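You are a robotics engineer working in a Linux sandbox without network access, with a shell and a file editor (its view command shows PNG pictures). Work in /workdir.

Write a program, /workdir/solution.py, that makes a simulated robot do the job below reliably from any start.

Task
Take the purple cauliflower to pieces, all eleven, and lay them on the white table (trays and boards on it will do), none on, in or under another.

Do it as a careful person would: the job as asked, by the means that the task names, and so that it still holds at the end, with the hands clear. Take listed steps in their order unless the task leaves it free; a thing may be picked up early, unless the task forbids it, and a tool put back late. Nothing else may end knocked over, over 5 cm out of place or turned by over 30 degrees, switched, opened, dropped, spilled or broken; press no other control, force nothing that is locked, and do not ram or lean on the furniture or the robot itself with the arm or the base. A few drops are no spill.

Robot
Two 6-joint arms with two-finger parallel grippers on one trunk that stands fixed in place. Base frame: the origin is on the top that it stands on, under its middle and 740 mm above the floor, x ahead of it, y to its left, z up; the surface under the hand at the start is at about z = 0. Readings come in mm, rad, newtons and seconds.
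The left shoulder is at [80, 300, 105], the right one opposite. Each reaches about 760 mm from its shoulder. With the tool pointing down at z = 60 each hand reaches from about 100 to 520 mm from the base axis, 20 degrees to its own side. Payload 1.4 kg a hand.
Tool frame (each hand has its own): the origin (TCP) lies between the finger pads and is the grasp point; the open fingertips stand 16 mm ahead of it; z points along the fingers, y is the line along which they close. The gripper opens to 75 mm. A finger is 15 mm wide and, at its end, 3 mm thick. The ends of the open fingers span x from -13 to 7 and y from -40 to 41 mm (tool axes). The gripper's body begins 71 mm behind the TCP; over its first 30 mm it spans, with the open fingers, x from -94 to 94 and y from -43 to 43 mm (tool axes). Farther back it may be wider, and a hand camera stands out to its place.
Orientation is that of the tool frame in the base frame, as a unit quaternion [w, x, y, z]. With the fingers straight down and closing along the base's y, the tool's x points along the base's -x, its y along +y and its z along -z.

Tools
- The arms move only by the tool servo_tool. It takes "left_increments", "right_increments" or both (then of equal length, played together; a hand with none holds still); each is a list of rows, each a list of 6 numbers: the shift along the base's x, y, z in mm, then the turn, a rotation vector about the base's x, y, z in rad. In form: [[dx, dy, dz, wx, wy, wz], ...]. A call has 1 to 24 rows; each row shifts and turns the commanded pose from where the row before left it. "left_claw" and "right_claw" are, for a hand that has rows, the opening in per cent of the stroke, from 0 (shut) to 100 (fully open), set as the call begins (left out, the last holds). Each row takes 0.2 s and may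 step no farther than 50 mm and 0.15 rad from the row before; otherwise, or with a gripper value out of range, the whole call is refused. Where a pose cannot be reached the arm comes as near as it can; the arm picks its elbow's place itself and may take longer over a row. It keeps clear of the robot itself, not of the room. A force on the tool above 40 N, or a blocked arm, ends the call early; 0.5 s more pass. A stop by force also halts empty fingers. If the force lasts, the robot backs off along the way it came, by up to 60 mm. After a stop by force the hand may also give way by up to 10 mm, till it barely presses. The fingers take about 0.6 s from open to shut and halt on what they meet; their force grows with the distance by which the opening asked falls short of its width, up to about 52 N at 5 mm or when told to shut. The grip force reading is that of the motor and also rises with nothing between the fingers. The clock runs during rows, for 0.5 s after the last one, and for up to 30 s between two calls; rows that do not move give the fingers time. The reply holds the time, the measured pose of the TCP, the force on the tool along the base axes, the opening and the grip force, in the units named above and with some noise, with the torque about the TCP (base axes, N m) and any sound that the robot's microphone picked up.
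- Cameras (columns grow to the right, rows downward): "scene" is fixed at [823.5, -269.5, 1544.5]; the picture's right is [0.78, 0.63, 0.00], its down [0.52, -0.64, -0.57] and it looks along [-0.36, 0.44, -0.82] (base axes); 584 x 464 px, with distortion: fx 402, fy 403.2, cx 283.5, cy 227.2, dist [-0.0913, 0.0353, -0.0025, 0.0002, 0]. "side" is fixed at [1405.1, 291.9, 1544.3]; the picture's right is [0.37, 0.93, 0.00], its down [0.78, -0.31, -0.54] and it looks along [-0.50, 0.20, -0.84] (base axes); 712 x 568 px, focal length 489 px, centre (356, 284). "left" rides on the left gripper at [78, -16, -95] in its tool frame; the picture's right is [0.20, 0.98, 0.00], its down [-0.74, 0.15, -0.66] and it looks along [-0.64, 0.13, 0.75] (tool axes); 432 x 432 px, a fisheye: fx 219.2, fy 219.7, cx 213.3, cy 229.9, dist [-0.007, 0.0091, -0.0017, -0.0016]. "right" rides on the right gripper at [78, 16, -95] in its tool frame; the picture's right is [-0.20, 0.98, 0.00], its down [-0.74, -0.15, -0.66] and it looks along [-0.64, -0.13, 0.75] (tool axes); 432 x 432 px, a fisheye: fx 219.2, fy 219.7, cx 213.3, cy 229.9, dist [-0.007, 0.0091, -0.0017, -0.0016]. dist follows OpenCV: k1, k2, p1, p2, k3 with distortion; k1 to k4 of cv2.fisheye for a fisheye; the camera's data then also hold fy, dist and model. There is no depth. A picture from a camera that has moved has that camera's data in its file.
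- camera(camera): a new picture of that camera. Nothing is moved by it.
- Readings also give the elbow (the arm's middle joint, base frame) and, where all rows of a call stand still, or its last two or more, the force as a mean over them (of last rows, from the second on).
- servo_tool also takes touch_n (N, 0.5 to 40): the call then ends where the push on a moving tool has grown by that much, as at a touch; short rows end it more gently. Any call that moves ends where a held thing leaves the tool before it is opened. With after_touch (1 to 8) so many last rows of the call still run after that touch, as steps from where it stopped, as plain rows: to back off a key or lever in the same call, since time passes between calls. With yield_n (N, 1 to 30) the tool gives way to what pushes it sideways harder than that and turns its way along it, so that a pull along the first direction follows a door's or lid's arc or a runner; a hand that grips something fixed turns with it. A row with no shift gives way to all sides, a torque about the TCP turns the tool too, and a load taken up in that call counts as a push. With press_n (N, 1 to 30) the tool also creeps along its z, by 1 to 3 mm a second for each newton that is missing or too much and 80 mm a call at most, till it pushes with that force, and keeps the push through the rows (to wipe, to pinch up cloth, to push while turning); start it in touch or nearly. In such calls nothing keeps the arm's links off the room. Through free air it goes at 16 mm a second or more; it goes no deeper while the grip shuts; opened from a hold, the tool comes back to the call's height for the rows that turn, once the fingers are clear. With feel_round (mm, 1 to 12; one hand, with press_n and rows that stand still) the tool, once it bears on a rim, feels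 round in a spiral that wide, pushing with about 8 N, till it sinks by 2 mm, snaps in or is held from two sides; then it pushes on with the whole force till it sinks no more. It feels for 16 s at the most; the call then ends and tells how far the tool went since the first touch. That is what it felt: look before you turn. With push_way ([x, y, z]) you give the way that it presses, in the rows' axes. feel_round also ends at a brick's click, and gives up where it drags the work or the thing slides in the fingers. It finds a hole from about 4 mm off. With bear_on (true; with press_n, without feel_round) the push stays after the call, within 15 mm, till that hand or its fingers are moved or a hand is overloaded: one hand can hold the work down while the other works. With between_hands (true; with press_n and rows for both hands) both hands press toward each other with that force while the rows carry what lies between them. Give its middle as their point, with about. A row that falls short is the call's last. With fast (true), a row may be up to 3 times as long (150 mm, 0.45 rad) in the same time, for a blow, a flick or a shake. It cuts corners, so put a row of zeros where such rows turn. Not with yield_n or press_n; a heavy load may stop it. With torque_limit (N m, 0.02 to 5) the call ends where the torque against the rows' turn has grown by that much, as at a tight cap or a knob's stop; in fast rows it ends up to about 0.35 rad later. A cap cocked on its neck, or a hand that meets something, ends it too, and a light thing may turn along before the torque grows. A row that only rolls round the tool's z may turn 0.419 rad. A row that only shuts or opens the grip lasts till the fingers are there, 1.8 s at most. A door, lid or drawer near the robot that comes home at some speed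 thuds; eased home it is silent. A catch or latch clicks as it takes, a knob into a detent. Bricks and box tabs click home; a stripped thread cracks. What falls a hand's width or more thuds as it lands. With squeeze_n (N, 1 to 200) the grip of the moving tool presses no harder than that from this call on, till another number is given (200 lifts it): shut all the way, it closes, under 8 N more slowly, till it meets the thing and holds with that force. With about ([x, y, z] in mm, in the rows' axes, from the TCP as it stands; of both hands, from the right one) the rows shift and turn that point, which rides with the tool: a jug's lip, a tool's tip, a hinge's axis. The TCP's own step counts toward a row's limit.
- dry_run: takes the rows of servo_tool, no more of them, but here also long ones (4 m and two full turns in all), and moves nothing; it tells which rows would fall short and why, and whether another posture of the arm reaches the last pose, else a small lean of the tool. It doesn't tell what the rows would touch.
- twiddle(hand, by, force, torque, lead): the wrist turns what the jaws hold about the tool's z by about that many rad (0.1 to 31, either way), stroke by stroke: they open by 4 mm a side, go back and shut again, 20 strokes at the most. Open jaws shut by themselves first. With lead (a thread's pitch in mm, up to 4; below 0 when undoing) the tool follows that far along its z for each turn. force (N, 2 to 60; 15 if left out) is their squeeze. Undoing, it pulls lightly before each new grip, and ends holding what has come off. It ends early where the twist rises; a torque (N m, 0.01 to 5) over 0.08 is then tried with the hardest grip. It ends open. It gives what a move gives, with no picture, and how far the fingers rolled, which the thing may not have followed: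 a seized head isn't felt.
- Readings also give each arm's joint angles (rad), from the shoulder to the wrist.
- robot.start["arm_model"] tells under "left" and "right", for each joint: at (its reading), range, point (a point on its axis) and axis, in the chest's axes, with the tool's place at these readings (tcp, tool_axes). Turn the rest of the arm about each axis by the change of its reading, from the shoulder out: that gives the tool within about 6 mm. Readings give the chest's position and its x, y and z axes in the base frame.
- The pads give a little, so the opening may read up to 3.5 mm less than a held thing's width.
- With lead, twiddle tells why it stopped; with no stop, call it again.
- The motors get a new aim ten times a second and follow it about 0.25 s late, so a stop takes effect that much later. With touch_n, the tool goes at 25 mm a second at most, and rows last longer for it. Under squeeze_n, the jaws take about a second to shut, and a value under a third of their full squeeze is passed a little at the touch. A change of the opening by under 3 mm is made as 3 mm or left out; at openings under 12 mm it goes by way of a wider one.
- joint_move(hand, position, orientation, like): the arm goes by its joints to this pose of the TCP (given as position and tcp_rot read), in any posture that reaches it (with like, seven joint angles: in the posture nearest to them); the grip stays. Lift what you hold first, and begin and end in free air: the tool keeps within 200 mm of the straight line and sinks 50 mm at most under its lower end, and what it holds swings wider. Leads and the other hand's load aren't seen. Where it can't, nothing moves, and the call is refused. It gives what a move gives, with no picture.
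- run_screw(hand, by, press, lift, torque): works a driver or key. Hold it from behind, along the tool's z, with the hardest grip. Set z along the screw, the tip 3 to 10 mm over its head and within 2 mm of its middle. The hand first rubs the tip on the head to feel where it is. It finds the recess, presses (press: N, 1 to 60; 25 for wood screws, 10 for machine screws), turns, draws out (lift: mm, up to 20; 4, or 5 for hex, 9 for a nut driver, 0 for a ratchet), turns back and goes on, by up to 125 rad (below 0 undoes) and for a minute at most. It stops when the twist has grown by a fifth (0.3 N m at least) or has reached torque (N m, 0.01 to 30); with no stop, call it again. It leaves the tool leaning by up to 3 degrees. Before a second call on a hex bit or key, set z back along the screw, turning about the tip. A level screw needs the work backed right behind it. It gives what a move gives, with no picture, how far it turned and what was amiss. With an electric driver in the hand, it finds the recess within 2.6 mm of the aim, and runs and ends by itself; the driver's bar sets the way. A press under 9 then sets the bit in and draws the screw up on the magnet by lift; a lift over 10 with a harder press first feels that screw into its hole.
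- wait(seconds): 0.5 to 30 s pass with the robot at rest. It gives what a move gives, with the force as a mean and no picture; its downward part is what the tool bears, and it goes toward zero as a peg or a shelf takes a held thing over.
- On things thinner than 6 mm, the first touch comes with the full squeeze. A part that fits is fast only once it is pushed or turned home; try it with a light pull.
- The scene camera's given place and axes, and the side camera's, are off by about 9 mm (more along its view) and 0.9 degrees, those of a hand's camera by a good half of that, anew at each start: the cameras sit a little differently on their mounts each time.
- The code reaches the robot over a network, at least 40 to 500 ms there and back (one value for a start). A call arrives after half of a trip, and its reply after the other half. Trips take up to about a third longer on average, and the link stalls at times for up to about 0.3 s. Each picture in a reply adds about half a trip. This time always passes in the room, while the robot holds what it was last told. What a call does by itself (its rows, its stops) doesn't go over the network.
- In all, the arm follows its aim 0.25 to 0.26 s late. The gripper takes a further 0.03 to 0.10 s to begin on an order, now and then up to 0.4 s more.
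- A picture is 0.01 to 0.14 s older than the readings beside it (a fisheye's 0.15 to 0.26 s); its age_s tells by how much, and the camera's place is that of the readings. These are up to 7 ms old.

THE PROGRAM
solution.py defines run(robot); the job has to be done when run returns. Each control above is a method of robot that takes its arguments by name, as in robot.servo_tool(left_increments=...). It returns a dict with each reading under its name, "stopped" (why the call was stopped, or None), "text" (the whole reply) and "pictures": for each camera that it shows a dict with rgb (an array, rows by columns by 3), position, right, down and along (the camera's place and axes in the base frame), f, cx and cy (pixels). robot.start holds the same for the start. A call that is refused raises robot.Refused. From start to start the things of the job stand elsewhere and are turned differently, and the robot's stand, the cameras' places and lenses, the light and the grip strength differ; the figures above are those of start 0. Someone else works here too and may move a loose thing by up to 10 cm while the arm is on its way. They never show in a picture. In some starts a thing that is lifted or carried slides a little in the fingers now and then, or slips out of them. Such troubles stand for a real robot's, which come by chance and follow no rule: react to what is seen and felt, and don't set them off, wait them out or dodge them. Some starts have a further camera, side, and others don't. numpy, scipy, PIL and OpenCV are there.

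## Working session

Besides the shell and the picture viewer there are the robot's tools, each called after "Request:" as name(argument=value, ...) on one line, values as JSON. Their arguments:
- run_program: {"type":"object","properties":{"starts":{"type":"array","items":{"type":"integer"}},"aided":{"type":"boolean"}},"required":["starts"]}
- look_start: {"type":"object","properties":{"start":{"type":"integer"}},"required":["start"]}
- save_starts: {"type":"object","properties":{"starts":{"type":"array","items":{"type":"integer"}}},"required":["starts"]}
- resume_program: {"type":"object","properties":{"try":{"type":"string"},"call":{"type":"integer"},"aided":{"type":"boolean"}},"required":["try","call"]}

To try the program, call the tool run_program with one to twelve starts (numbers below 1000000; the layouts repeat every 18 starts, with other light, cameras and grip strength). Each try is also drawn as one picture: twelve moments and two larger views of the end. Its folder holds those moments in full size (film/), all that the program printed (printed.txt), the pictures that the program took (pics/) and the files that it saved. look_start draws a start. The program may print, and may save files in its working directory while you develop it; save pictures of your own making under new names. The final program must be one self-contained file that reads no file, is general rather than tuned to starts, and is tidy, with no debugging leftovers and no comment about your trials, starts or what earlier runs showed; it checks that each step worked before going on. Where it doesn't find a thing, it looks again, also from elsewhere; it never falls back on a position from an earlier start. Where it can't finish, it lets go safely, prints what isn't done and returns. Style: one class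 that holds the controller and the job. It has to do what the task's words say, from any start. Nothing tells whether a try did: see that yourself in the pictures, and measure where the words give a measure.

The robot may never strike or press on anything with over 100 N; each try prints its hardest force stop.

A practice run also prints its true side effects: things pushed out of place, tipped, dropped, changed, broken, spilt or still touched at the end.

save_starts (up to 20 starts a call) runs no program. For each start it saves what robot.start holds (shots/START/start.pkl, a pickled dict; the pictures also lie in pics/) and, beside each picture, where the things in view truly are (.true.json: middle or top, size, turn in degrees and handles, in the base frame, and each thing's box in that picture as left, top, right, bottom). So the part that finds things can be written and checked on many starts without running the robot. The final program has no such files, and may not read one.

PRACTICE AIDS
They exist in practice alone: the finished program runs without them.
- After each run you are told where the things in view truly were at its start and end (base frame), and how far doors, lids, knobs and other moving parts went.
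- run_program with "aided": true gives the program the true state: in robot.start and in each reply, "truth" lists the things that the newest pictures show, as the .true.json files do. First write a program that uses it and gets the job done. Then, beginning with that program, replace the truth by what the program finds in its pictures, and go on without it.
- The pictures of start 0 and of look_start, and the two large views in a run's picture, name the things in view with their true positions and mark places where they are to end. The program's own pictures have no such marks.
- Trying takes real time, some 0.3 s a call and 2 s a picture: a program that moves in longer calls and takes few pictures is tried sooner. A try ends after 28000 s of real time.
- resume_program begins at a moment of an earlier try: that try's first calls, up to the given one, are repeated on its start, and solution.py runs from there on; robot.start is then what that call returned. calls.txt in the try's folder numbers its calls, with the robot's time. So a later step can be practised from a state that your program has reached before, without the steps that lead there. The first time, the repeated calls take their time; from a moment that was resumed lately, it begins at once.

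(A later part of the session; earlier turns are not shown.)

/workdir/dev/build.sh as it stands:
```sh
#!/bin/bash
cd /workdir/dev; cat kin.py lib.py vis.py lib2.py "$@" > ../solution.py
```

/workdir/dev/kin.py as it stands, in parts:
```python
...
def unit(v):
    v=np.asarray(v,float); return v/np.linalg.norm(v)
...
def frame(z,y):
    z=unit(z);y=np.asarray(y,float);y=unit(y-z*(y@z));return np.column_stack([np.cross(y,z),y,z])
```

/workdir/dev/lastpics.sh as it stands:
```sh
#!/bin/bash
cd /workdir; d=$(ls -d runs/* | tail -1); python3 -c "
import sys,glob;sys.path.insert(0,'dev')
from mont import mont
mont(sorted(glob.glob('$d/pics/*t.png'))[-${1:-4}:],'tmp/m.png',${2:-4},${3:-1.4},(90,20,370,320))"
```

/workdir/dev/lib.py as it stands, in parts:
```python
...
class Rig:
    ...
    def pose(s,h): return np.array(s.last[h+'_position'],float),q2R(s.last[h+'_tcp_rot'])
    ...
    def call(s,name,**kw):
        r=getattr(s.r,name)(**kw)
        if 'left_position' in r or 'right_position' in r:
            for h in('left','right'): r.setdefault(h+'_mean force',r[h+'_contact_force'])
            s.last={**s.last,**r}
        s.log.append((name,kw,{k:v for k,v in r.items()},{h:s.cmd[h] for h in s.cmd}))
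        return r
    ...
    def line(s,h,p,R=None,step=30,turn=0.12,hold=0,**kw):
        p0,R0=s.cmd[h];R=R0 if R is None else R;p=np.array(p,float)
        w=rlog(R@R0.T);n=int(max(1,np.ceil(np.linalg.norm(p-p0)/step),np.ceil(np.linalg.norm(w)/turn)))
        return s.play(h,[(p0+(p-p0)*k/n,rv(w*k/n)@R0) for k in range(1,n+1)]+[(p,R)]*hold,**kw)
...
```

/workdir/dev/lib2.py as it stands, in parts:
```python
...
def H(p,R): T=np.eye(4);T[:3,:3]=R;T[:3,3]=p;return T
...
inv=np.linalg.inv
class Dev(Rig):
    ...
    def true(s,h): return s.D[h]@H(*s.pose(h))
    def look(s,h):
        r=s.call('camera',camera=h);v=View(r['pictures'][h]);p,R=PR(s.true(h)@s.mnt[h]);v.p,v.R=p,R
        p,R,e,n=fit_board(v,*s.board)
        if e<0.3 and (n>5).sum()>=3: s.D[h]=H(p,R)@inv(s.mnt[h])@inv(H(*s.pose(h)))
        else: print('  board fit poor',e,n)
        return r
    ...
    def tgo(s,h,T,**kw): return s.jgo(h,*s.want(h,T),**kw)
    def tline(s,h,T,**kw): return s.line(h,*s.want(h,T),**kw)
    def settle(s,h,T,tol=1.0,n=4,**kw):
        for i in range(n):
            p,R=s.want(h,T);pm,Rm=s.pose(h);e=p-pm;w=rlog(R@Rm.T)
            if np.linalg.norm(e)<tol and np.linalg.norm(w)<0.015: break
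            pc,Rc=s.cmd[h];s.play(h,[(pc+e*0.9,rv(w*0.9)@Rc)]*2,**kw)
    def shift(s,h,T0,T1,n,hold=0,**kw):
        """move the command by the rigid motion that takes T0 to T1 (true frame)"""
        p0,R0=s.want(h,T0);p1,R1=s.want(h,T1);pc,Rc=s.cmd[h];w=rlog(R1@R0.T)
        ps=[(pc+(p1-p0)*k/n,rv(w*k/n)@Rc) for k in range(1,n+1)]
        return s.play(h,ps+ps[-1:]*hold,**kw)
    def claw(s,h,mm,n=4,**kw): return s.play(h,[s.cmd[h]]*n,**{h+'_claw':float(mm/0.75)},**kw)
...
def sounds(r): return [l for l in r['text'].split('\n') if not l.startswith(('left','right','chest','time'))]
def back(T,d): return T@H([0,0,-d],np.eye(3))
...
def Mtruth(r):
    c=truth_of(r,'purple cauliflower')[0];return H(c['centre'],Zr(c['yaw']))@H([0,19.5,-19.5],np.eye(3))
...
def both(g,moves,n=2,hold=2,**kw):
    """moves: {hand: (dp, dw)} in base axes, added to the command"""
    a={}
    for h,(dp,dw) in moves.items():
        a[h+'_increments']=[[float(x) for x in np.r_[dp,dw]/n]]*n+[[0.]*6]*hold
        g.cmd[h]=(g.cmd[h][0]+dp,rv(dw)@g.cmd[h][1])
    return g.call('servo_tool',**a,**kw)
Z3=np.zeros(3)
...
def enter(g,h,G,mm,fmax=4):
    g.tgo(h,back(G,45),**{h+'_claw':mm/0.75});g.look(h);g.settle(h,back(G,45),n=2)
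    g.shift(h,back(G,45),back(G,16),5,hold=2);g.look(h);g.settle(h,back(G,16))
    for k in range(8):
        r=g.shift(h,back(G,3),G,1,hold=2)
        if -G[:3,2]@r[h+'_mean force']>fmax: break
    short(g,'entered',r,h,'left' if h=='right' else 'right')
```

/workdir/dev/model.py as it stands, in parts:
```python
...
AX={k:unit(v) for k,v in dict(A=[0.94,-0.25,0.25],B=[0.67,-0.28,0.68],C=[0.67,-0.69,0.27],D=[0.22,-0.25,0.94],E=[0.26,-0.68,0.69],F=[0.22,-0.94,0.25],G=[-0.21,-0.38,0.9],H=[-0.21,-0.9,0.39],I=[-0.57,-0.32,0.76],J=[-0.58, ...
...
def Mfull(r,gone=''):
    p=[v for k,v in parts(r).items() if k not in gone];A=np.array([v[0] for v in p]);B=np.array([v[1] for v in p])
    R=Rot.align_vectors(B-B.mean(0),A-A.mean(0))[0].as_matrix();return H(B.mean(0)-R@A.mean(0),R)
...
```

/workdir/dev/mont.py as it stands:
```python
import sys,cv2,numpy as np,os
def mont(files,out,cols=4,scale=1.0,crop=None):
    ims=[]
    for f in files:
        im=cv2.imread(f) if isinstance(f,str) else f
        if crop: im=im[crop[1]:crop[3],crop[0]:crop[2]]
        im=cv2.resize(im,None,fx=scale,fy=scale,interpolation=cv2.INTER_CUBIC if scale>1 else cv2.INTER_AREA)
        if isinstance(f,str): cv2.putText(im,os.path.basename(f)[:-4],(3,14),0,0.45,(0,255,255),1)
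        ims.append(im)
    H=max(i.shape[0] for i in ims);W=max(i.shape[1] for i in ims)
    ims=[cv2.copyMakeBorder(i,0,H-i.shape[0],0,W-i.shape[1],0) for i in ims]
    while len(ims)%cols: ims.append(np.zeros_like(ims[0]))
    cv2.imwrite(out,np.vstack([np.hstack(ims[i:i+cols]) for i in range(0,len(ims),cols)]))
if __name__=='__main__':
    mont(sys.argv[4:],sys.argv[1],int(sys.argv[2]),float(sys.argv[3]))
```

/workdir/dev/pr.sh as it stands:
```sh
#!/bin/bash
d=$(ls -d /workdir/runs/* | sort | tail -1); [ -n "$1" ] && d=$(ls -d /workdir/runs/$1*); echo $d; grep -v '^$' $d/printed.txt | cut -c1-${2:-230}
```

Request:
resume_program(try="023_start2", call=82, aided=true)

```text
start 2: the program ran to its end; ended at 157 s after 40 calls; force stops 0; side effects: cf core is still touched; floret p1 is still touched; floret p4 is still touched; picture: runs/047_start2/film.png
truly, at the start (base frame, mm): white table top [345.0, -31.0, 0.0], turned 90.0 degrees; purple cauliflower middle [202.0, -36.0, 31.0], turned 114.0 degrees; purple floret middle [177.0, 21.0, 30.0], turned 114.0 degrees; purple floret middle [183.0, 11.0, 55.0], turned 114.0 degrees; purple floret middle [193.0, -13.0, 71.0], turned 114.0 degrees; purple floret middle [213.0, 0.0, 56.0], turned 114.0 degrees; purple floret middle [228.0, 3.0, 32.0], turned 114.0 degrees; purple floret middle [210.0, -35.0, 67.0], turned 114.0 degrees; purple floret middle [234.0, -23.0, 38.0], turned 114.0 degrees; purple floret middle [213.0, -52.0, 55.0], turned 114.0 degrees; purple floret middle [231.0, -44.0, 35.0], turned 114.0 degrees; yellow parts board middle [210.0, -9.0, 6.0], turned -66.0 degrees; crank knob middle [305.0, -250.0, -222.0], turned 90.0 degrees; grinding ring middle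 [310.0, 195.0, -231.0], turned -90.0 degrees; green hopper middle [395.0, -140.0, -220.0], turned -90.0 degrees; bearing wheel middle [220.0, 195.0, -233.0], turned -90.0 degrees
truly, at the end (base frame, mm): white table top [345.0, -31.0, 0.0], turned 90.0 degrees; purple cauliflower middle [193.0, -20.0, 31.0], turned 126.0 degrees; purple floret middle [157.0, 31.0, 29.0], turned 126.0 degrees; purple floret middle [340.0, 188.0, 27.0], turned 179.0 degrees; purple floret middle [184.0, 35.0, 33.0], turned 126.0 degrees; purple floret middle [179.0, 1.0, 70.0], turned 125.0 degrees; purple floret middle [196.0, 17.0, 56.0], turned 126.0 degrees; purple floret middle [211.0, 23.0, 33.0], turned 126.0 degrees; purple floret middle [200.0, -17.0, 67.0], turned 126.0 degrees; purple floret middle [222.0, -1.0, 38.0], turned 126.0 degrees; purple floret middle [207.0, -34.0, 54.0], turned 126.0 degrees; purple floret middle [222.0, -23.0, 35.0], turned 126.0 degrees; yellow parts board middle [210.0, -9.0, 6.0], turned -66.0 degrees; catch drawer middle [235.0, 30.0, -222.0], turned -90.0 degrees; hopper lid middle [305.0, -85.0, -229.0], turned -90.0 degrees; crank middle [210.0, -166.0, -228.0], turned -90.0 degrees
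```

```bash
cd /workdir; dev/pr.sh
```

```text
/workdir/runs/047_start2
cmd 33.1 gap 30.6 ex 2.5 [ 53.7 -15.3  44.5] r 64.2 push 9 [ 7.  -1.8  5.1] []
cmd 33.8 gap 30.6 ex 3.2 [ 53.7 -14.   44.7] r 64.1 push 17 [13.3 -5.3 10.6] []
cmd 34.5 gap 30.8 ex 3.7 [ 54.4 -12.7  43.3] r 63.3 push 20 [15.5 -6.1 12.1] []
cmd 35.0 gap 30.4 ex 4.6 [ 53.  -13.7  42.2] r 61.8 push 25 [19.  -6.8 14.9] []
cmd 35.7 gap 30.6 ex 5.1 [ 53.9 -14.6  42.2] r 62.6 push 24 [18.1 -6.4 14.4] []
cmd 36.6 gap 30.8 ex 5.8 [ 52.9 -13.9  42.1] r 61.7 push 30 [22.4 -8.5 18.8] []
cmd 37.5 gap 30.8 ex 6.7 [ 53.3 -15.3  42.2] r 62.3 push 28 [21.3 -7.6 17.3] []
cmd 38.2 gap 30.8 ex 7.4 [ 53.4 -14.2  42.1] r 62.2 push 28 [21.2 -7.5 17.3] []
cmd 38.9 gap 30.8 ex 8.1 [ 52.9 -14.6  42.1] r 61.9 push 27 [20.8 -7.2 16.7] []
   core [ -1. -19.  20.] 126.0 1 10 odd: [([85, -259, 15], 179.0, 47)]
```

```bash
cd /workdir; cat > dev/e22.py <<'E'
def run(robot):
    g=Dev(robot,'/workdir/dev/s2_A.pkl');h='left';o='right';M=g.M
    r=g.claw(h,45,4,squeeze_n=8);r=g.claw(h,0,10,squeeze_n=8);print(r[h+'_finger_gap'],r[h+'_gripper_force'])
    u=M[:3,:3]@unit([1,-0.03,0.15])
    for k in range(26):
        r=both(g,{h:(u*2.5,Z3),o:(-u*2.5,Z3)})
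        print(k,(inv(M)@g.true(h))[:3,3].round(),(inv(M)@g.true(o))[:3,3].round(),M[:3,:3].T@r[h+'_mean force'],M[:3,:3].T@r[o+'_mean force'],r[h+'_finger_gap'],r[h+'_gripper_force'],r[o+'_finger_gap'],' '.join(sounds(r))[:70])
        if k%3==0: g.call('camera',camera=h)
        if r['stopped'] or 'pop' in r['text'] or r[h+'_finger_gap']<5: break
    print('\n'*2500)
E
dev/build.sh model.py e22.py
```

```text
(no output)
```

Request:
resume_program(try="040_start2", call=96, aided=true)

```text
start 2: the program ran to its end; ended at 122 s after 18 calls; force stops 0; side effects: cf core is still touched; floret p1 does not stay where it was left; floret p5 does not stay where it was left; floret p3 does not stay where it was left; picture: runs/048_start2/film.png
truly, at the start (base frame, mm): white table top [345.0, -31.0, 0.0], turned 90.0 degrees; purple cauliflower middle [202.0, -36.0, 31.0], turned 114.0 degrees; purple floret middle [177.0, 21.0, 30.0], turned 114.0 degrees; purple floret middle [183.0, 11.0, 55.0], turned 114.0 degrees; purple floret middle [193.0, -13.0, 71.0], turned 114.0 degrees; purple floret middle [213.0, 0.0, 56.0], turned 114.0 degrees; purple floret middle [228.0, 3.0, 32.0], turned 114.0 degrees; purple floret middle [210.0, -35.0, 67.0], turned 114.0 degrees; purple floret middle [234.0, -23.0, 38.0], turned 114.0 degrees; purple floret middle [213.0, -52.0, 55.0], turned 114.0 degrees; purple floret middle [231.0, -44.0, 35.0], turned 114.0 degrees; yellow parts board middle [210.0, -9.0, 6.0], turned -66.0 degrees; crank knob middle [305.0, -250.0, -222.0], turned 90.0 degrees; grinding ring middle [310.0, 195.0, -231.0], turned -90.0 degrees; green hopper middle [395.0, -140.0, -220.0], turned -90.0 degrees;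 bearing wheel middle [220.0, 195.0, -233.0], turned -90.0 degrees
truly, at the end (base frame, mm): white table top [345.0, -31.0, 0.0], turned 90.0 degrees; purple cauliflower middle [256.0, -50.0, 76.0], turned 122.0 degrees; purple floret middle [225.0, 1.0, 90.0], turned 122.0 degrees; purple floret middle [340.0, 188.0, 27.0], turned 179.0 degrees; purple floret middle [252.0, 3.0, 91.0], turned 122.0 degrees; purple floret middle [249.0, -38.0, 120.0], turned 122.0 degrees; purple floret middle [266.0, -20.0, 108.0], turned 122.0 degrees; purple floret middle [278.0, -10.0, 84.0], turned 122.0 degrees; purple floret middle [269.0, -56.0, 110.0], turned 122.0 degrees; purple floret middle [287.0, -35.0, 83.0], turned 122.0 degrees; purple floret middle [272.0, -70.0, 93.0], turned 122.0 degrees; purple floret middle [286.0, -55.0, 74.0], turned 122.0 degrees; yellow parts board middle [210.0, -9.0, 6.0], turned -66.0 degrees; hopper lid middle [305.0, -85.0, -229.0], turned -90.0 degrees; crank middle [210.0, -166.0, -228.0], turned -90.0 degrees; blue parts board middle [305.0, -165.0, -244.0], turned -90.0 degrees
```

```bash
cd /workdir; dev/pr.sh; dev/lastpics.sh 3 3 1.8
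```

```text
/workdir/runs/048_start2
28.4 7.2
0 [ 71. -22.  16.] [-61. -10.  14.] [-2.2  0.4  0.1] [ 0.3  0.8 -1.9] 28.2 7.7 21.2 
1 [ 72. -22.  17.] [-61.  -9.  15.] [-3.2  0.4 -0.1] [ 2.4  0.3 -2.4] 28.2 7.1 21.2 
2 [ 74. -20.  18.] [-60.  -8.  16.] [-4.2  0.2  0.3] [ 4.1  0.9 -2.7] 28.2 7.0 21.2 
3 [ 76. -19.  19.] [-59.  -7.  17.] [-5.9  0.3 -0. ] [ 5.   1.1 -2.5] 28.2 7.0 21.2 
4 [ 77. -19.  21.] [-58.  -7.  19.] [-7.   0.3  0.8] [ 6.3  1.  -2.4] 28.4 6.8 21.2 
5 [ 80. -18.  24.] [-57.  -6.  20.] [-8.6  0.3  0.8] [ 7.9  0.9 -2.2] 28.4 7.9 21.2 
6 [ 80. -18.  24.] [-57.  -5.  20.] [-9.5  0.3  0.2] [ 8.5  0.9 -2.3] 28.4 7.3 21.2 
7 [ 83. -16.  26.] [-55.  -4.  22.] [-11.5  -0.    0.7] [11.2  1.1 -2.7] 28.4 7.9 21.2 
8 [ 84. -15.  27.] [-56.  -3.  22.] [-12.3  -0.4   0.2] [11.8  1.1 -2.6] 28.4 8.5 21.2 
9 [ 86. -15.  28.] [-58.  -4.  23.] [-12.1  -0.1   0.4] [11.4  1.3 -2.6] 28.4 8.9 21.2 
10 [ 89. -16.  28.] [-62.  -4.  22.] [-11.3  -0.6   0.8] [10.8  1.5 -3. ] 28.4 7.6 21.2 
11 [ 98. -19.  18.] [-82.  -5.  16.] [-2.7 -0.2  0.8] [ 2.1  1.5 -2.2] 15.0 0.1 21.2 stopped in row 4 (left hand): the held thing left the tool; the comman
```

View /workdir/tmp/m.png

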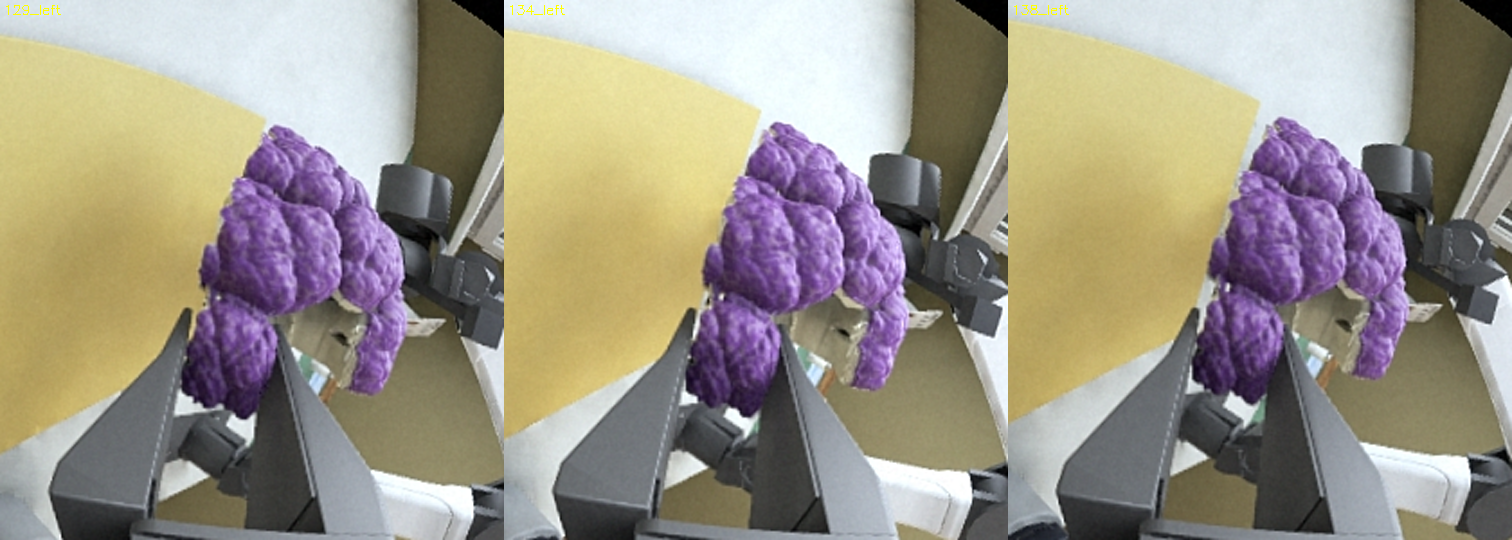

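```bash
cd /workdir; cat > dev/e26.py <<'E'
def run(robot):
    g=Dev(robot);M=g.M
    a=np.radians(55)
    G=M@H([-46,-13,17],frame([np.cos(a),0,-np.sin(a)],[0,-1,0]))
    h='right'
    g.tgo(h,H([0,0,40],np.eye(3))@back(G,35),right_claw=54);g.look(h)
    g.tline(h,back(G,35),hold=2);g.look(h);g.settle(h,back(G,35));g.look(h);g.settle(h,back(G,35))
    g.shift(h,back(G,35),back(G,8),6,hold=2);r=g.look(h);g.settle(h,back(G,8),n=2)
    g.shift(h,back(G,8),G,3,hold=2);g.settle(h,G,n=2)
    r=g.claw(h,0,8,squeeze_n=200);r=g.look(h)
    M=g.M=Mtruth(r);print('stem',(inv(M)@g.true(h))[:3,3],g.last['right_finger_gap'],g.last['right_gripper_force'])
    h='left';o='right'
    G=M@H([66,-21,57],frame([-1,0,-1],[0,-1,0]))
    g.line(h,[330,200,150])
    enter(g,h,G,50,8)
    r=g.claw(h,0,8,squeeze_n=45);print('B',(inv(M)@g.true(h))[:3,3],r['left_finger_gap'],r['left_gripper_force'])
    u=M[:3,:3]@unit([.8,-0.2,0.56]);s=''
    for k in range(34):
        r=both(g,{h:(u*4,Z3),o:(-u*4,Z3)})
        if r['stopped'] or 'pop' in r['text']: break
        F=(M[:3,:3].T@r[h+'_mean force'],M[:3,:3].T@r[o+'_mean force']);s+=' %.0f'%(-F[0]@AX['B'])
    print(s,F,' '.join(sounds(r))[:70],r[h+'_finger_gap'],r[o+'_finger_gap'])
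    print('\n'*2500)
E
dev/build.sh model.py e26.py
```

```text
(no output)
```

Request:
run_program(starts=[1,3,5,6,9], aided=true)

```text
start 1: the program crashed; ended at 0 s after 0 calls; force stops 0; side effects: none; picture: runs/049_start1/film.png
truly, at the start (base frame, mm): white table top [345.0, -31.0, 0.0], turned 90.0 degrees; purple cauliflower middle [187.0, -32.0, 31.0], turned 87.0 degrees; purple floret middle [191.0, 30.0, 30.0], turned 87.0 degrees; purple floret middle [191.0, 19.0, 55.0], turned 87.0 degrees; purple floret middle [189.0, -7.0, 71.0], turned 87.0 degrees; purple floret middle [194.0, -34.0, 67.0], turned 87.0 degrees; purple floret middle [189.0, -52.0, 55.0], turned 87.0 degrees; purple floret middle [208.0, -52.0, 35.0], turned 87.0 degrees; crank knob middle [305.0, -250.0, -222.0], turned 90.0 degrees; yellow parts board middle [206.0, -12.0, 6.0], turned -93.0 degrees; grinding ring middle [310.0, 195.0, -231.0], turned -90.0 degrees; green hopper middle [395.0, -140.0, -220.0], turned -90.0 degrees; blue parts board middle [305.0, -165.0, -244.0], turned -90.0 degrees; bearing wheel middle [220.0, 195.0, -233.0], turned -90.0 degrees; blue parts board middle [305.0, 115.0, -231.0], turned -90.0 degrees; hopper lid middle [305.0, -85.0, -229.0], turned -90.0 degrees
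truly, at the end (base frame, mm): white table top [345.0, -31.0, 0.0], turned 90.0 degrees; purple cauliflower middle [187.0, -32.0, 31.0], turned 87.0 degrees; purple floret middle [191.0, 30.0, 30.0], turned 87.0 degrees; purple floret middle [191.0, 19.0, 55.0], turned 87.0 degrees; purple floret middle [189.0, -7.0, 71.0], turned 87.0 degrees; purple floret middle [194.0, -34.0, 67.0], turned 87.0 degrees; purple floret middle [189.0, -52.0, 55.0], turned 87.0 degrees; purple floret middle [208.0, -52.0, 35.0], turned 87.0 degrees; crank knob middle [305.0, -250.0, -222.0], turned 90.0 degrees; yellow parts board middle [206.0, -12.0, 6.0], turned -93.0 degrees; grinding ring middle [310.0, 195.0, -231.0], turned -90.0 degrees; green hopper middle [395.0, -140.0, -220.0], turned -90.0 degrees; blue parts board middle [305.0, -165.0, -244.0], turned -90.0 degrees; bearing wheel middle [220.0, 195.0, -233.0], turned -90.0 degrees; blue parts board middle [305.0, 115.0, -231.0], turned -90.0 degrees; hopper lid middle [305.0, -85.0, -229.0], turned -90.0 degrees
Traceback (most recent call last):
  File "solution.py", line 328, in run
    g.tgo(h,H([0,0,40],np.eye(3))@back(G,35),right_claw=54);g.look(h)
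    ~~~~~^^^^^^^^^^^^^^^^^^^^^^^^^^^^^^^^^^^^^^^^^^^^^^^^^^
  File "solution.py", line 225, in tgo
    def tgo(s,h,T,**kw): return s.jgo(h,*s.want(h,T),**kw)
                                ~~~~~^^^^^^^^^^^^^^^^^^^^^
  File "solution.py", line 82, in jgo
    if e>1: raise RuntimeError('unreachable %s %s %s'%(h,p,e))
            ^^^^^^^^^^^^^^^^^^^^^^^^^^^^^^^^^^^^^^^^^^^^^^^^^^
RuntimeError: unreachable right [177.1 -97.3  97.7] 46.7971995081927

start 3: the program crashed; ended at 0 s after 0 calls; force stops 0; side effects: none; picture: runs/049_start3/film.png
truly, at the start (base frame, mm): white table top [345.0, 69.0, 0.0], turned 90.0 degrees; purple cauliflower middle [195.0, 64.0, 31.0], turned 93.0 degrees; purple floret middle [194.0, 115.0, 55.0], turned 93.0 degrees; purple floret middle [217.0, 115.0, 33.0], turned 93.0 degrees; purple floret middle [194.0, 89.0, 71.0], turned 93.0 degrees; purple floret middle [218.0, 93.0, 56.0], turned 93.0 degrees; purple floret middle [233.0, 90.0, 32.0], turned 93.0 degrees; purple floret middle [203.0, 62.0, 67.0], turned 93.0 degrees; purple floret middle [229.0, 64.0, 38.0], turned 93.0 degrees; purple floret middle [199.0, 44.0, 55.0], turned 93.0 degrees; purple floret middle [218.0, 46.0, 35.0], turned 93.0 degrees; yellow parts board middle [212.0, 85.0, 6.0], turned -87.0 degrees; vinegar cruet middle [275.0, -690.0, 46.0], turned 90.0 degrees
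truly, at the end (base frame, mm): white table top [345.0, 69.0, 0.0], turned 90.0 degrees; purple cauliflower middle [195.0, 64.0, 31.0], turned 93.0 degrees; purple floret middle [194.0, 115.0, 55.0], turned 93.0 degrees; purple floret middle [217.0, 115.0, 33.0], turned 93.0 degrees; purple floret middle [194.0, 89.0, 71.0], turned 93.0 degrees; purple floret middle [218.0, 93.0, 56.0], turned 93.0 degrees; purple floret middle [233.0, 90.0, 32.0], turned 93.0 degrees; purple floret middle [203.0, 62.0, 67.0], turned 93.0 degrees; purple floret middle [229.0, 64.0, 38.0], turned 93.0 degrees; purple floret middle [199.0, 44.0, 55.0], turned 93.0 degrees; purple floret middle [218.0, 46.0, 35.0], turned 93.0 degrees; yellow parts board middle [212.0, 85.0, 6.0], turned -87.0 degrees; vinegar cruet middle [275.0, -690.0, 46.0], turned 90.0 degrees
Traceback (most recent call last):
  File "solution.py", line 328, in run
    g.tgo(h,H([0,0,40],np.eye(3))@back(G,35),right_claw=54);g.look(h)
    ~~~~~^^^^^^^^^^^^^^^^^^^^^^^^^^^^^^^^^^^^^^^^^^^^^^^^^^
  File "solution.py", line 225, in tgo
    def tgo(s,h,T,**kw): return s.jgo(h,*s.want(h,T),**kw)
                                ~~~~~^^^^^^^^^^^^^^^^^^^^^
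  File "solution.py", line 82, in jgo
    if e>1: raise RuntimeError('unreachable %s %s %s'%(h,p,e))
            ^^^^^^^^^^^^^^^^^^^^^^^^^^^^^^^^^^^^^^^^^^^^^^^^^^
RuntimeError: unreachable right [192.2  -2.8  97.7] 85.39342506779663

start 5: the program ran to its end; ended at 86 s after 52 calls; force stops 0; side effects: floret p2 broken; cf core is still touched; picture: runs/049_start5/film.png
truly, at the start (base frame, mm): white table top [345.0, -131.0, 0.0], turned 90.0 degrees; purple cauliflower middle [193.0, -142.0, 31.0], turned 93.0 degrees; purple floret middle [189.0, -81.0, 30.0], turned 93.0 degrees; purple floret middle [192.0, -92.0, 55.0], turned 93.0 degrees; purple floret middle [215.0, -91.0, 33.0], turned 93.0 degrees; purple floret middle [192.0, -118.0, 71.0], turned 93.0 degrees; purple floret middle [216.0, -113.0, 56.0], turned 93.0 degrees; purple floret middle [231.0, -116.0, 32.0], turned 93.0 degrees; purple floret middle [200.0, -144.0, 67.0], turned 93.0 degrees; purple floret middle [227.0, -142.0, 38.0], turned 93.0 degrees; purple floret middle [197.0, -162.0, 55.0], turned 93.0 degrees; yellow parts board middle [210.0, -121.0, 6.0], turned -87.0 degrees; crank knob middle [305.0, -350.0, -222.0], turned 90.0 degrees; green hopper middle [395.0, -240.0, -220.0], turned -90.0 degrees; blue parts board middle [305.0, -265.0, -244.0], turned -90.0 degrees; hopper lid middle [305.0, -185.0, -229.0], turned -90.0 degrees
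truly, at the end (base frame, mm): white table top [345.0, -131.0, 0.0], turned 90.0 degrees; purple cauliflower middle [171.0, -142.0, 43.0], turned 94.0 degrees; purple floret middle [166.0, -81.0, 32.0], turned 94.0 degrees; purple floret middle [170.0, -88.0, 59.0], turned 94.0 degrees; purple floret middle [192.0, -91.0, 36.0], turned 94.0 degrees; purple floret middle [172.0, -111.0, 78.0], turned 94.0 degrees; purple floret middle [195.0, -108.0, 62.0], turned 94.0 degrees; purple floret middle [209.0, -115.0, 37.0], turned 94.0 degrees; purple floret middle [181.0, -138.0, 79.0], turned 94.0 degrees; purple floret middle [206.0, -140.0, 48.0], turned 94.0 degrees; purple floret middle [177.0, -157.0, 69.0], turned 94.0 degrees; purple floret middle [195.0, -159.0, 48.0], turned 94.0 degrees; yellow parts board middle [210.0, -121.0, 6.0], turned -87.0 degrees; crank middle [210.0, -266.0, -228.0], turned -90.0 degrees; catch drawer middle [235.0, -70.0, -222.0], turned -90.0 degrees; hopper lid middle [305.0, -185.0, -229.0], turned -90.0 degrees

start 6: the program ran to its end; ended at 70 s after 49 calls; force stops 0; side effects: floret p2 broken; cf board is still touched; floret p2 is still touched; picture: runs/049_start6/film.png
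truly, at the start (base frame, mm): white table top [345.0, -31.0, 0.0], turned 90.0 degrees; purple cauliflower middle [203.0, 1.0, 31.0], turned 100.0 degrees; purple floret middle [195.0, 51.0, 55.0], turned 100.0 degrees; purple floret middle [199.0, 25.0, 71.0], turned 100.0 degrees; purple floret middle [222.0, 33.0, 56.0], turned 100.0 degrees; purple floret middle [237.0, 32.0, 32.0], turned 100.0 degrees; purple floret middle [210.0, 0.0, 67.0], turned 100.0 degrees; purple floret middle [237.0, 6.0, 38.0], turned 100.0 degrees; purple floret middle [209.0, -18.0, 55.0], turned 100.0 degrees; purple floret middle [228.0, -14.0, 35.0], turned 100.0 degrees; yellow parts board middle [217.0, 24.0, 6.0], turned -80.0 degrees
truly, at the end (base frame, mm): white table top [345.0, -31.0, 0.0], turned 90.0 degrees; purple cauliflower middle [208.0, 13.0, 37.0], turned 101.0 degrees; purple floret middle [197.0, 74.0, 42.0], turned 101.0 degrees; purple floret middle [204.0, 61.0, 66.0], turned 101.0 degrees; purple floret middle [224.0, 66.0, 42.0], turned 101.0 degrees; purple floret middle [210.0, 35.0, 79.0], turned 101.0 degrees; purple floret middle [230.0, 44.0, 62.0], turned 101.0 degrees; purple floret middle [243.0, 45.0, 36.0], turned 101.0 degrees; purple floret middle [221.0, 9.0, 72.0], turned 101.0 degrees; purple floret middle [243.0, 18.0, 40.0], turned 101.0 degrees; purple floret middle [218.0, -7.0, 58.0], turned 101.0 degrees; purple floret middle [234.0, -2.0, 36.0], turned 101.0 degrees; yellow parts board middle [217.0, 24.0, 6.0], turned -80.0 degrees

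start 9: the program ran to its end; ended at 74 s after 45 calls; force stops 0; side effects: floret p2 broken; cf board is still touched; floret p2 is still touched; picture: runs/049_start9/film.png
truly, at the start (base frame, mm): white table top [345.0, -31.0, 0.0], turned 90.0 degrees; purple cauliflower middle [183.0, -66.0, 31.0], turned 92.0 degrees; purple floret middle [181.0, -4.0, 30.0], turned 92.0 degrees; purple floret middle [183.0, -15.0, 55.0], turned 92.0 degrees; purple floret middle [183.0, -41.0, 71.0], turned 92.0 degrees; purple floret middle [191.0, -68.0, 67.0], turned 92.0 degrees; purple floret middle [187.0, -86.0, 55.0], turned 92.0 degrees; purple floret middle [206.0, -85.0, 35.0], turned 92.0 degrees; six-sided shaft middle [400.0, 205.0, -174.0], turned -90.0 degrees; yellow parts board middle [200.0, -45.0, 6.0], turned -88.0 degrees; crank knob middle [305.0, -250.0, -222.0], turned 90.0 degrees; crank nut middle [400.0, -265.0, -234.0], turned 90.0 degrees; grinding ring middle [310.0, 195.0, -231.0], turned -90.0 degrees; green hopper middle [395.0, -140.0, -220.0], turned -90.0 degrees; feed paddle middle [310.0, 115.0, -231.0], turned -90.0 degrees; blue parts board middle [305.0, -165.0, -244.0], turned -90.0 degrees
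truly, at the end (base frame, mm): white table top [345.0, -31.0, 0.0], turned 90.0 degrees; purple cauliflower middle [185.0, -50.0, 39.0], turned 95.0 degrees; purple floret middle [179.0, 11.0, 48.0], turned 95.0 degrees; purple floret middle [185.0, -4.0, 71.0], turned 95.0 degrees; purple floret middle [205.0, 1.0, 46.0], turned 95.0 degrees; purple floret middle [189.0, -32.0, 82.0], turned 95.0 degrees; purple floret middle [210.0, -24.0, 65.0], turned 95.0 degrees; purple floret middle [222.0, -22.0, 39.0], turned 95.0 degrees; purple floret middle [198.0, -57.0, 73.0], turned 95.0 degrees; purple floret middle [220.0, -49.0, 42.0], turned 95.0 degrees; purple floret middle [193.0, -73.0, 58.0], turned 95.0 degrees; purple floret middle [209.0, -68.0, 37.0], turned 95.0 degrees; yellow parts board middle [201.0, -45.0, 6.0], turned -87.0 degrees; crank middle [210.0, -166.0, -228.0], turned -90.0 degrees; hopper lid middle [305.0, -85.0, -229.0], turned -90.0 degrees; crank knob middle [305.0, -250.0, -222.0], turned 90.0 degrees
```

```bash
cd /workdir; for d in runs/049*; do echo $d; grep -v '^$' $d/printed.txt | cut -c1-260 | tail -6; done
```

```text
runs/049_start1
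    def tgo(s,h,T,**kw): return s.jgo(h,*s.want(h,T),**kw)
                                ~~~~~^^^^^^^^^^^^^^^^^^^^^
  File "solution.py", line 82, in jgo
    if e>1: raise RuntimeError('unreachable %s %s %s'%(h,p,e))
            ^^^^^^^^^^^^^^^^^^^^^^^^^^^^^^^^^^^^^^^^^^^^^^^^^^
RuntimeError: unreachable right [177.1 -97.3  97.7] 46.7971995081927
runs/049_start3
    def tgo(s,h,T,**kw): return s.jgo(h,*s.want(h,T),**kw)
                                ~~~~~^^^^^^^^^^^^^^^^^^^^^
  File "solution.py", line 82, in jgo
    if e>1: raise RuntimeError('unreachable %s %s %s'%(h,p,e))
            ^^^^^^^^^^^^^^^^^^^^^^^^^^^^^^^^^^^^^^^^^^^^^^^^^^
RuntimeError: unreachable right [192.2  -2.8  97.7] 85.39342506779663
runs/049_start5
stem [-51.2 -12.   16.3] 21.5 58.3
entered p [ 68 -22  56] Ft [ 2 -1 -9] Mt [-0.19, 0.05, 0.0] g50.0/0 | F 6 M 0.20 g21.5 
B [ 66.3 -22.4  56.1] 26.6 34.2
 -4 -0 1 4 5 8 10 11 13 14 16 18 18 21 22 (array([-20.4,   3.8, -10.9]), array([17.1, -5.6, 11.1])) stopped in row 4 (left hand): the held thing left the tool; the comman 0.0 20.7
runs/049_start6
stem [-51.6  -9.6  22.7] 18.6 58.7
entered p [ 64 -27  60] Ft [ 1  1 -9] Mt [-0.04, 0.04, -0.03] g50.5/3 | F 5 M 0.20 g18.6 
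B [ 62.8 -26.4  59. ] 26.6 34.0
 -6 -1 5 7 8 10 (array([-8.4,  1.8, -5. ]), array([ 7.8, -1.2,  3.1])) stopped in row 1 (right hand): the held thing left the tool; the comma 25.1 0.0
runs/049_start9
stem [-51.7  -7.8  20.7] 19.3 53.1
entered p [ 70 -22  55] Ft [  0  -1 -10] Mt [-0.22, 0.09, 0.05] g49.9/0 | F 6 M 0.42 g18.8 
B [ 69.3 -24.6  54. ] 26.2 35.1
 -4 -0 4 7 8 10 11 (array([-10.2,   0.9,  -5.3]), array([ 9.2, -0.6,  3.6])) stopped in row 4 (right hand): the held thing left the tool; the comma 24.9 0.0
```

```bash
cd /workdir; ls runs/044_start2/pics/*right.png runs/037_start12/pics/*right.png; python3 -c "
import sys,glob;sys.path.insert(0,'dev')
from mont import mont
a=sorted(glob.glob('runs/044_start2/pics/*right.png'));b=sorted(glob.glob('runs/037_start12/pics/*right.png'))
mont([a[-3],a[-2],b[-1]],'tmp/m.png',3,2.6,(120,90,330,300))"
```

```text
runs/037_start12/pics/000_right.png
runs/037_start12/pics/003_right.png
runs/037_start12/pics/007_right.png
runs/037_start12/pics/011_right.png
runs/037_start12/pics/018_right.png
runs/037_start12/pics/030_right.png
runs/044_start2/pics/122_right.png
runs/044_start2/pics/124_right.png
runs/044_start2/pics/128_right.png
runs/044_start2/pics/131_right.png
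runs/044_start2/pics/135_right.png
runs/044_start2/pics/148_right.png
```

View /workdir/tmp/m.png

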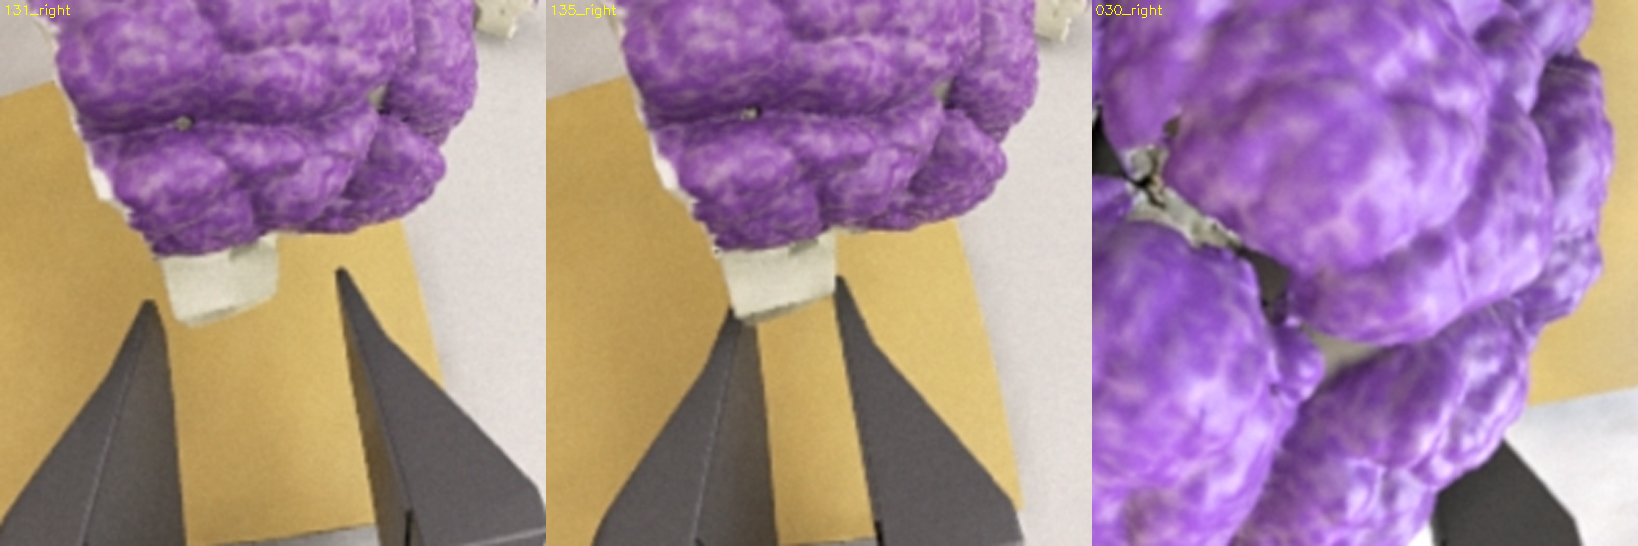

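```bash
cd /workdir; cat > dev/e27.py <<'E'
def run(robot):
    g=Dev(robot,'/workdir/dev/s2_A2.pkl');h='left';o='right';M=g.M
    u=M[:3,:3]@unit([1,-0.03,0.08])
    r=g.claw(o,32,3,squeeze_n=10);both(g,{o:(u*3,Z3)});r=g.claw(o,0,10,squeeze_n=10)
    def rel():
        M=Mfull(g.call('camera',camera=o),'B');return (inv(M)@H(*g.pose(o)))[:3,3]
    print(r[o+'_finger_gap'],r[o+'_gripper_force'],rel())
    for sg,n in((-1,14),(1,30)):
      for k in range(n):
        r=both(g,{h:(sg*u*3,Z3),o:(-sg*u*3,Z3)})
        print(k,(M[:3,:3].T@r[h+'_mean force'])[0].round(1),M[:3,:3].T@r[o+'_mean force'],r[o+'_finger_gap'],r[o+'_gripper_force'],rel() if k%2 else '',' '.join(sounds(r))[:70])
        if r['stopped'] or 'pop' in r['text'] or r[o+'_finger_gap']<5: break
    print('\n'*2500)
E
dev/build.sh model.py e27.py
```

```text
(no output)
```

Request:
resume_program(try="044_start2", call=109, aided=true)

```text
start 2: the program ran to its end; ended at 168 s after 56 calls; force stops 0; side effects: floret p1 is still touched; floret p4 does not stay where it was left; floret p10 does not stay where it was left; cf core does not stay where it was left; picture: runs/050_start2/film.png
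truly, at the start (base frame, mm): white table top [345.0, -31.0, 0.0], turned 90.0 degrees; purple cauliflower middle [202.0, -36.0, 31.0], turned 114.0 degrees; purple floret middle [177.0, 21.0, 30.0], turned 114.0 degrees; purple floret middle [183.0, 11.0, 55.0], turned 114.0 degrees; purple floret middle [193.0, -13.0, 71.0], turned 114.0 degrees; purple floret middle [213.0, 0.0, 56.0], turned 114.0 degrees; purple floret middle [228.0, 3.0, 32.0], turned 114.0 degrees; purple floret middle [210.0, -35.0, 67.0], turned 114.0 degrees; purple floret middle [234.0, -23.0, 38.0], turned 114.0 degrees; purple floret middle [213.0, -52.0, 55.0], turned 114.0 degrees; purple floret middle [231.0, -44.0, 35.0], turned 114.0 degrees; yellow parts board middle [210.0, -9.0, 6.0], turned -66.0 degrees; crank knob middle [305.0, -250.0, -222.0], turned 90.0 degrees; grinding ring middle [310.0, 195.0, -231.0], turned -90.0 degrees; green hopper middle [395.0, -140.0, -220.0], turned -90.0 degrees; bearing wheel middle [220.0, 195.0, -233.0], turned -90.0 degrees
truly, at the end (base frame, mm): white table top [345.0, -31.0, 0.0], turned 90.0 degrees; purple cauliflower middle [247.0, -5.0, 110.0], turned 117.0 degrees; purple floret middle [225.0, 40.0, 146.0], turned 117.0 degrees; purple floret middle [340.0, 188.0, 27.0], turned 179.0 degrees; purple floret middle [252.0, 41.0, 141.0], turned 117.0 degrees; purple floret middle [250.0, -8.0, 156.0], turned 117.0 degrees; purple floret middle [266.0, 13.0, 146.0], turned 117.0 degrees; purple floret middle [274.0, 30.0, 125.0], turned 117.0 degrees; purple floret middle [265.0, -22.0, 137.0], turned 117.0 degrees; purple floret middle [280.0, 6.0, 114.0], turned 117.0 degrees; purple floret middle [264.0, -30.0, 116.0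], turned 117.0 degrees; purple floret middle [275.0, -10.0, 100.0], turned 117.0 degrees; yellow parts board middle [210.0, -9.0, 6.0], turned -66.0 degrees; hopper lid middle [305.0, -85.0, -229.0], turned -90.0 degrees; catch drawer middle [235.0, 30.0, -222.0], turned -90.0 degrees; crank middle [210.0, -166.0, -228.0], turned -90.0 degrees
```

```bash
cd /workdir; dev/pr.sh; ls runs/050*/pics | tail -3
```

```text
/workdir/runs/050_start2
21.8 8.9 [-41.2  -0.8  10.7]
0 1.5 [-1.8 -0.2  0.3] 21.8 8.9  
1 3.2 [-4.5  0.3 -0.2] 21.8 8.8 [-39.   -1.   11.6] 
2 4.3 [-5.8 -0.9 -0.4] 21.8 9.0  
3 5.5 [-6.9 -1.  -0.8] 21.8 8.8 [-37.7  -1.9  12.4] 
4 6.7 [-8.3 -1.5 -1.2] 21.8 9.1  
5 8.2 [-9.6 -1.6 -1.5] 21.8 9.8 [-35.9  -3.2  13.5] 
6 9.2 [-11.   -1.7  -1.5] 21.8 9.0  
7 10.2 [-12.   -1.9  -1.8] 21.8 9.2 [-33.7  -3.1  14.7] 
8 10.9 [-13.3  -2.2  -2.5] 21.8 9.8  
9 12.4 [-14.2  -2.2  -2.6] 21.8 9.5 [-32.   -4.1  15.5] 
10 13.3 [-15.   -2.   -2.9] 22.0 9.6  
11 14.5 [-16.2  -2.4  -3.3] 22.0 10.2 [-29.4  -5.   15.9] 
12 15.1 [-16.4  -2.6  -3.6] 22.2 11.0  
13 14.7 [-16.5  -2.2  -4.6] 22.2 10.9 [-25.7  -5.9  14.7] 
0 12.6 [-14.3  -2.5  -4.3] 22.2 10.8  
1 10.4 [-12.8  -2.2  -4.1] 22.4 11.8 [-26.9  -5.2  14.9] 
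2 8.5 [-10.1  -1.1  -3.4] 22.4 12.3  
3 7.4 [-8.9 -1.  -3.5] 22.4 12.9 [-28.1  -5.1  14. ] 
4 6.6 [-7.9 -0.4 -3.3] 22.4 12.9  
5 5.2 [-6.4  0.4 -2.8] 22.4 12.7 [-30.2  -3.8  13.7] 
6 4.3 [-5.1  0.6 -2.5] 22.4 13.2  
7 3.4 [-3.8  0.7 -2.1] 22.6 13.3 [-32.7  -3.3  13. ] 
8 1.7 [-2.5  0.1 -2.6] 22.6 13.7  
9 1.2 [-1.9  0.6 -2.4] 22.6 14.0 [-34.4  -2.9  12.5] 
10 0.1 [-0.6  0.9 -2.3] 22.6 14.3  
11 -0.9 [ 0.6  0.4 -2.2] 22.6 14.3 [-37.5  -3.1  13. ] 
12 -2.5 [ 1.8  0.9 -1.9] 22.8 11.9  
13 -3.8 [ 3.4  0.8 -1.5] 22.8 11.4 [-39.2  -2.6  12.3] 
14 -5.0 [ 4.7  0.9 -1.6] 22.8 11.6  
15 -6.5 [ 5.6  1.  -1.8] 22.8 11.8 [-40.6  -2.5  11.3] 
16 -8.0 [ 7.4  1.1 -1.5] 22.8 11.7  
17 -9.3 [ 8.6  1.5 -1.4] 22.8 11.8 [-42.7  -1.9  10.5] 
18 -10.5 [ 9.9  0.9 -1.3] 22.6 10.9  
19 -11.5 [10.4  1.2 -0.8] 22.6 10.3 [-47.2  -1.   10.4] 
20 -2.7 [ 1.7  0.5 -1.5] 8.2 0.1  stopped in row 3 (right hand): the held thing left the tool; the comma
194_right.png
198_right.json
198_right.png
```

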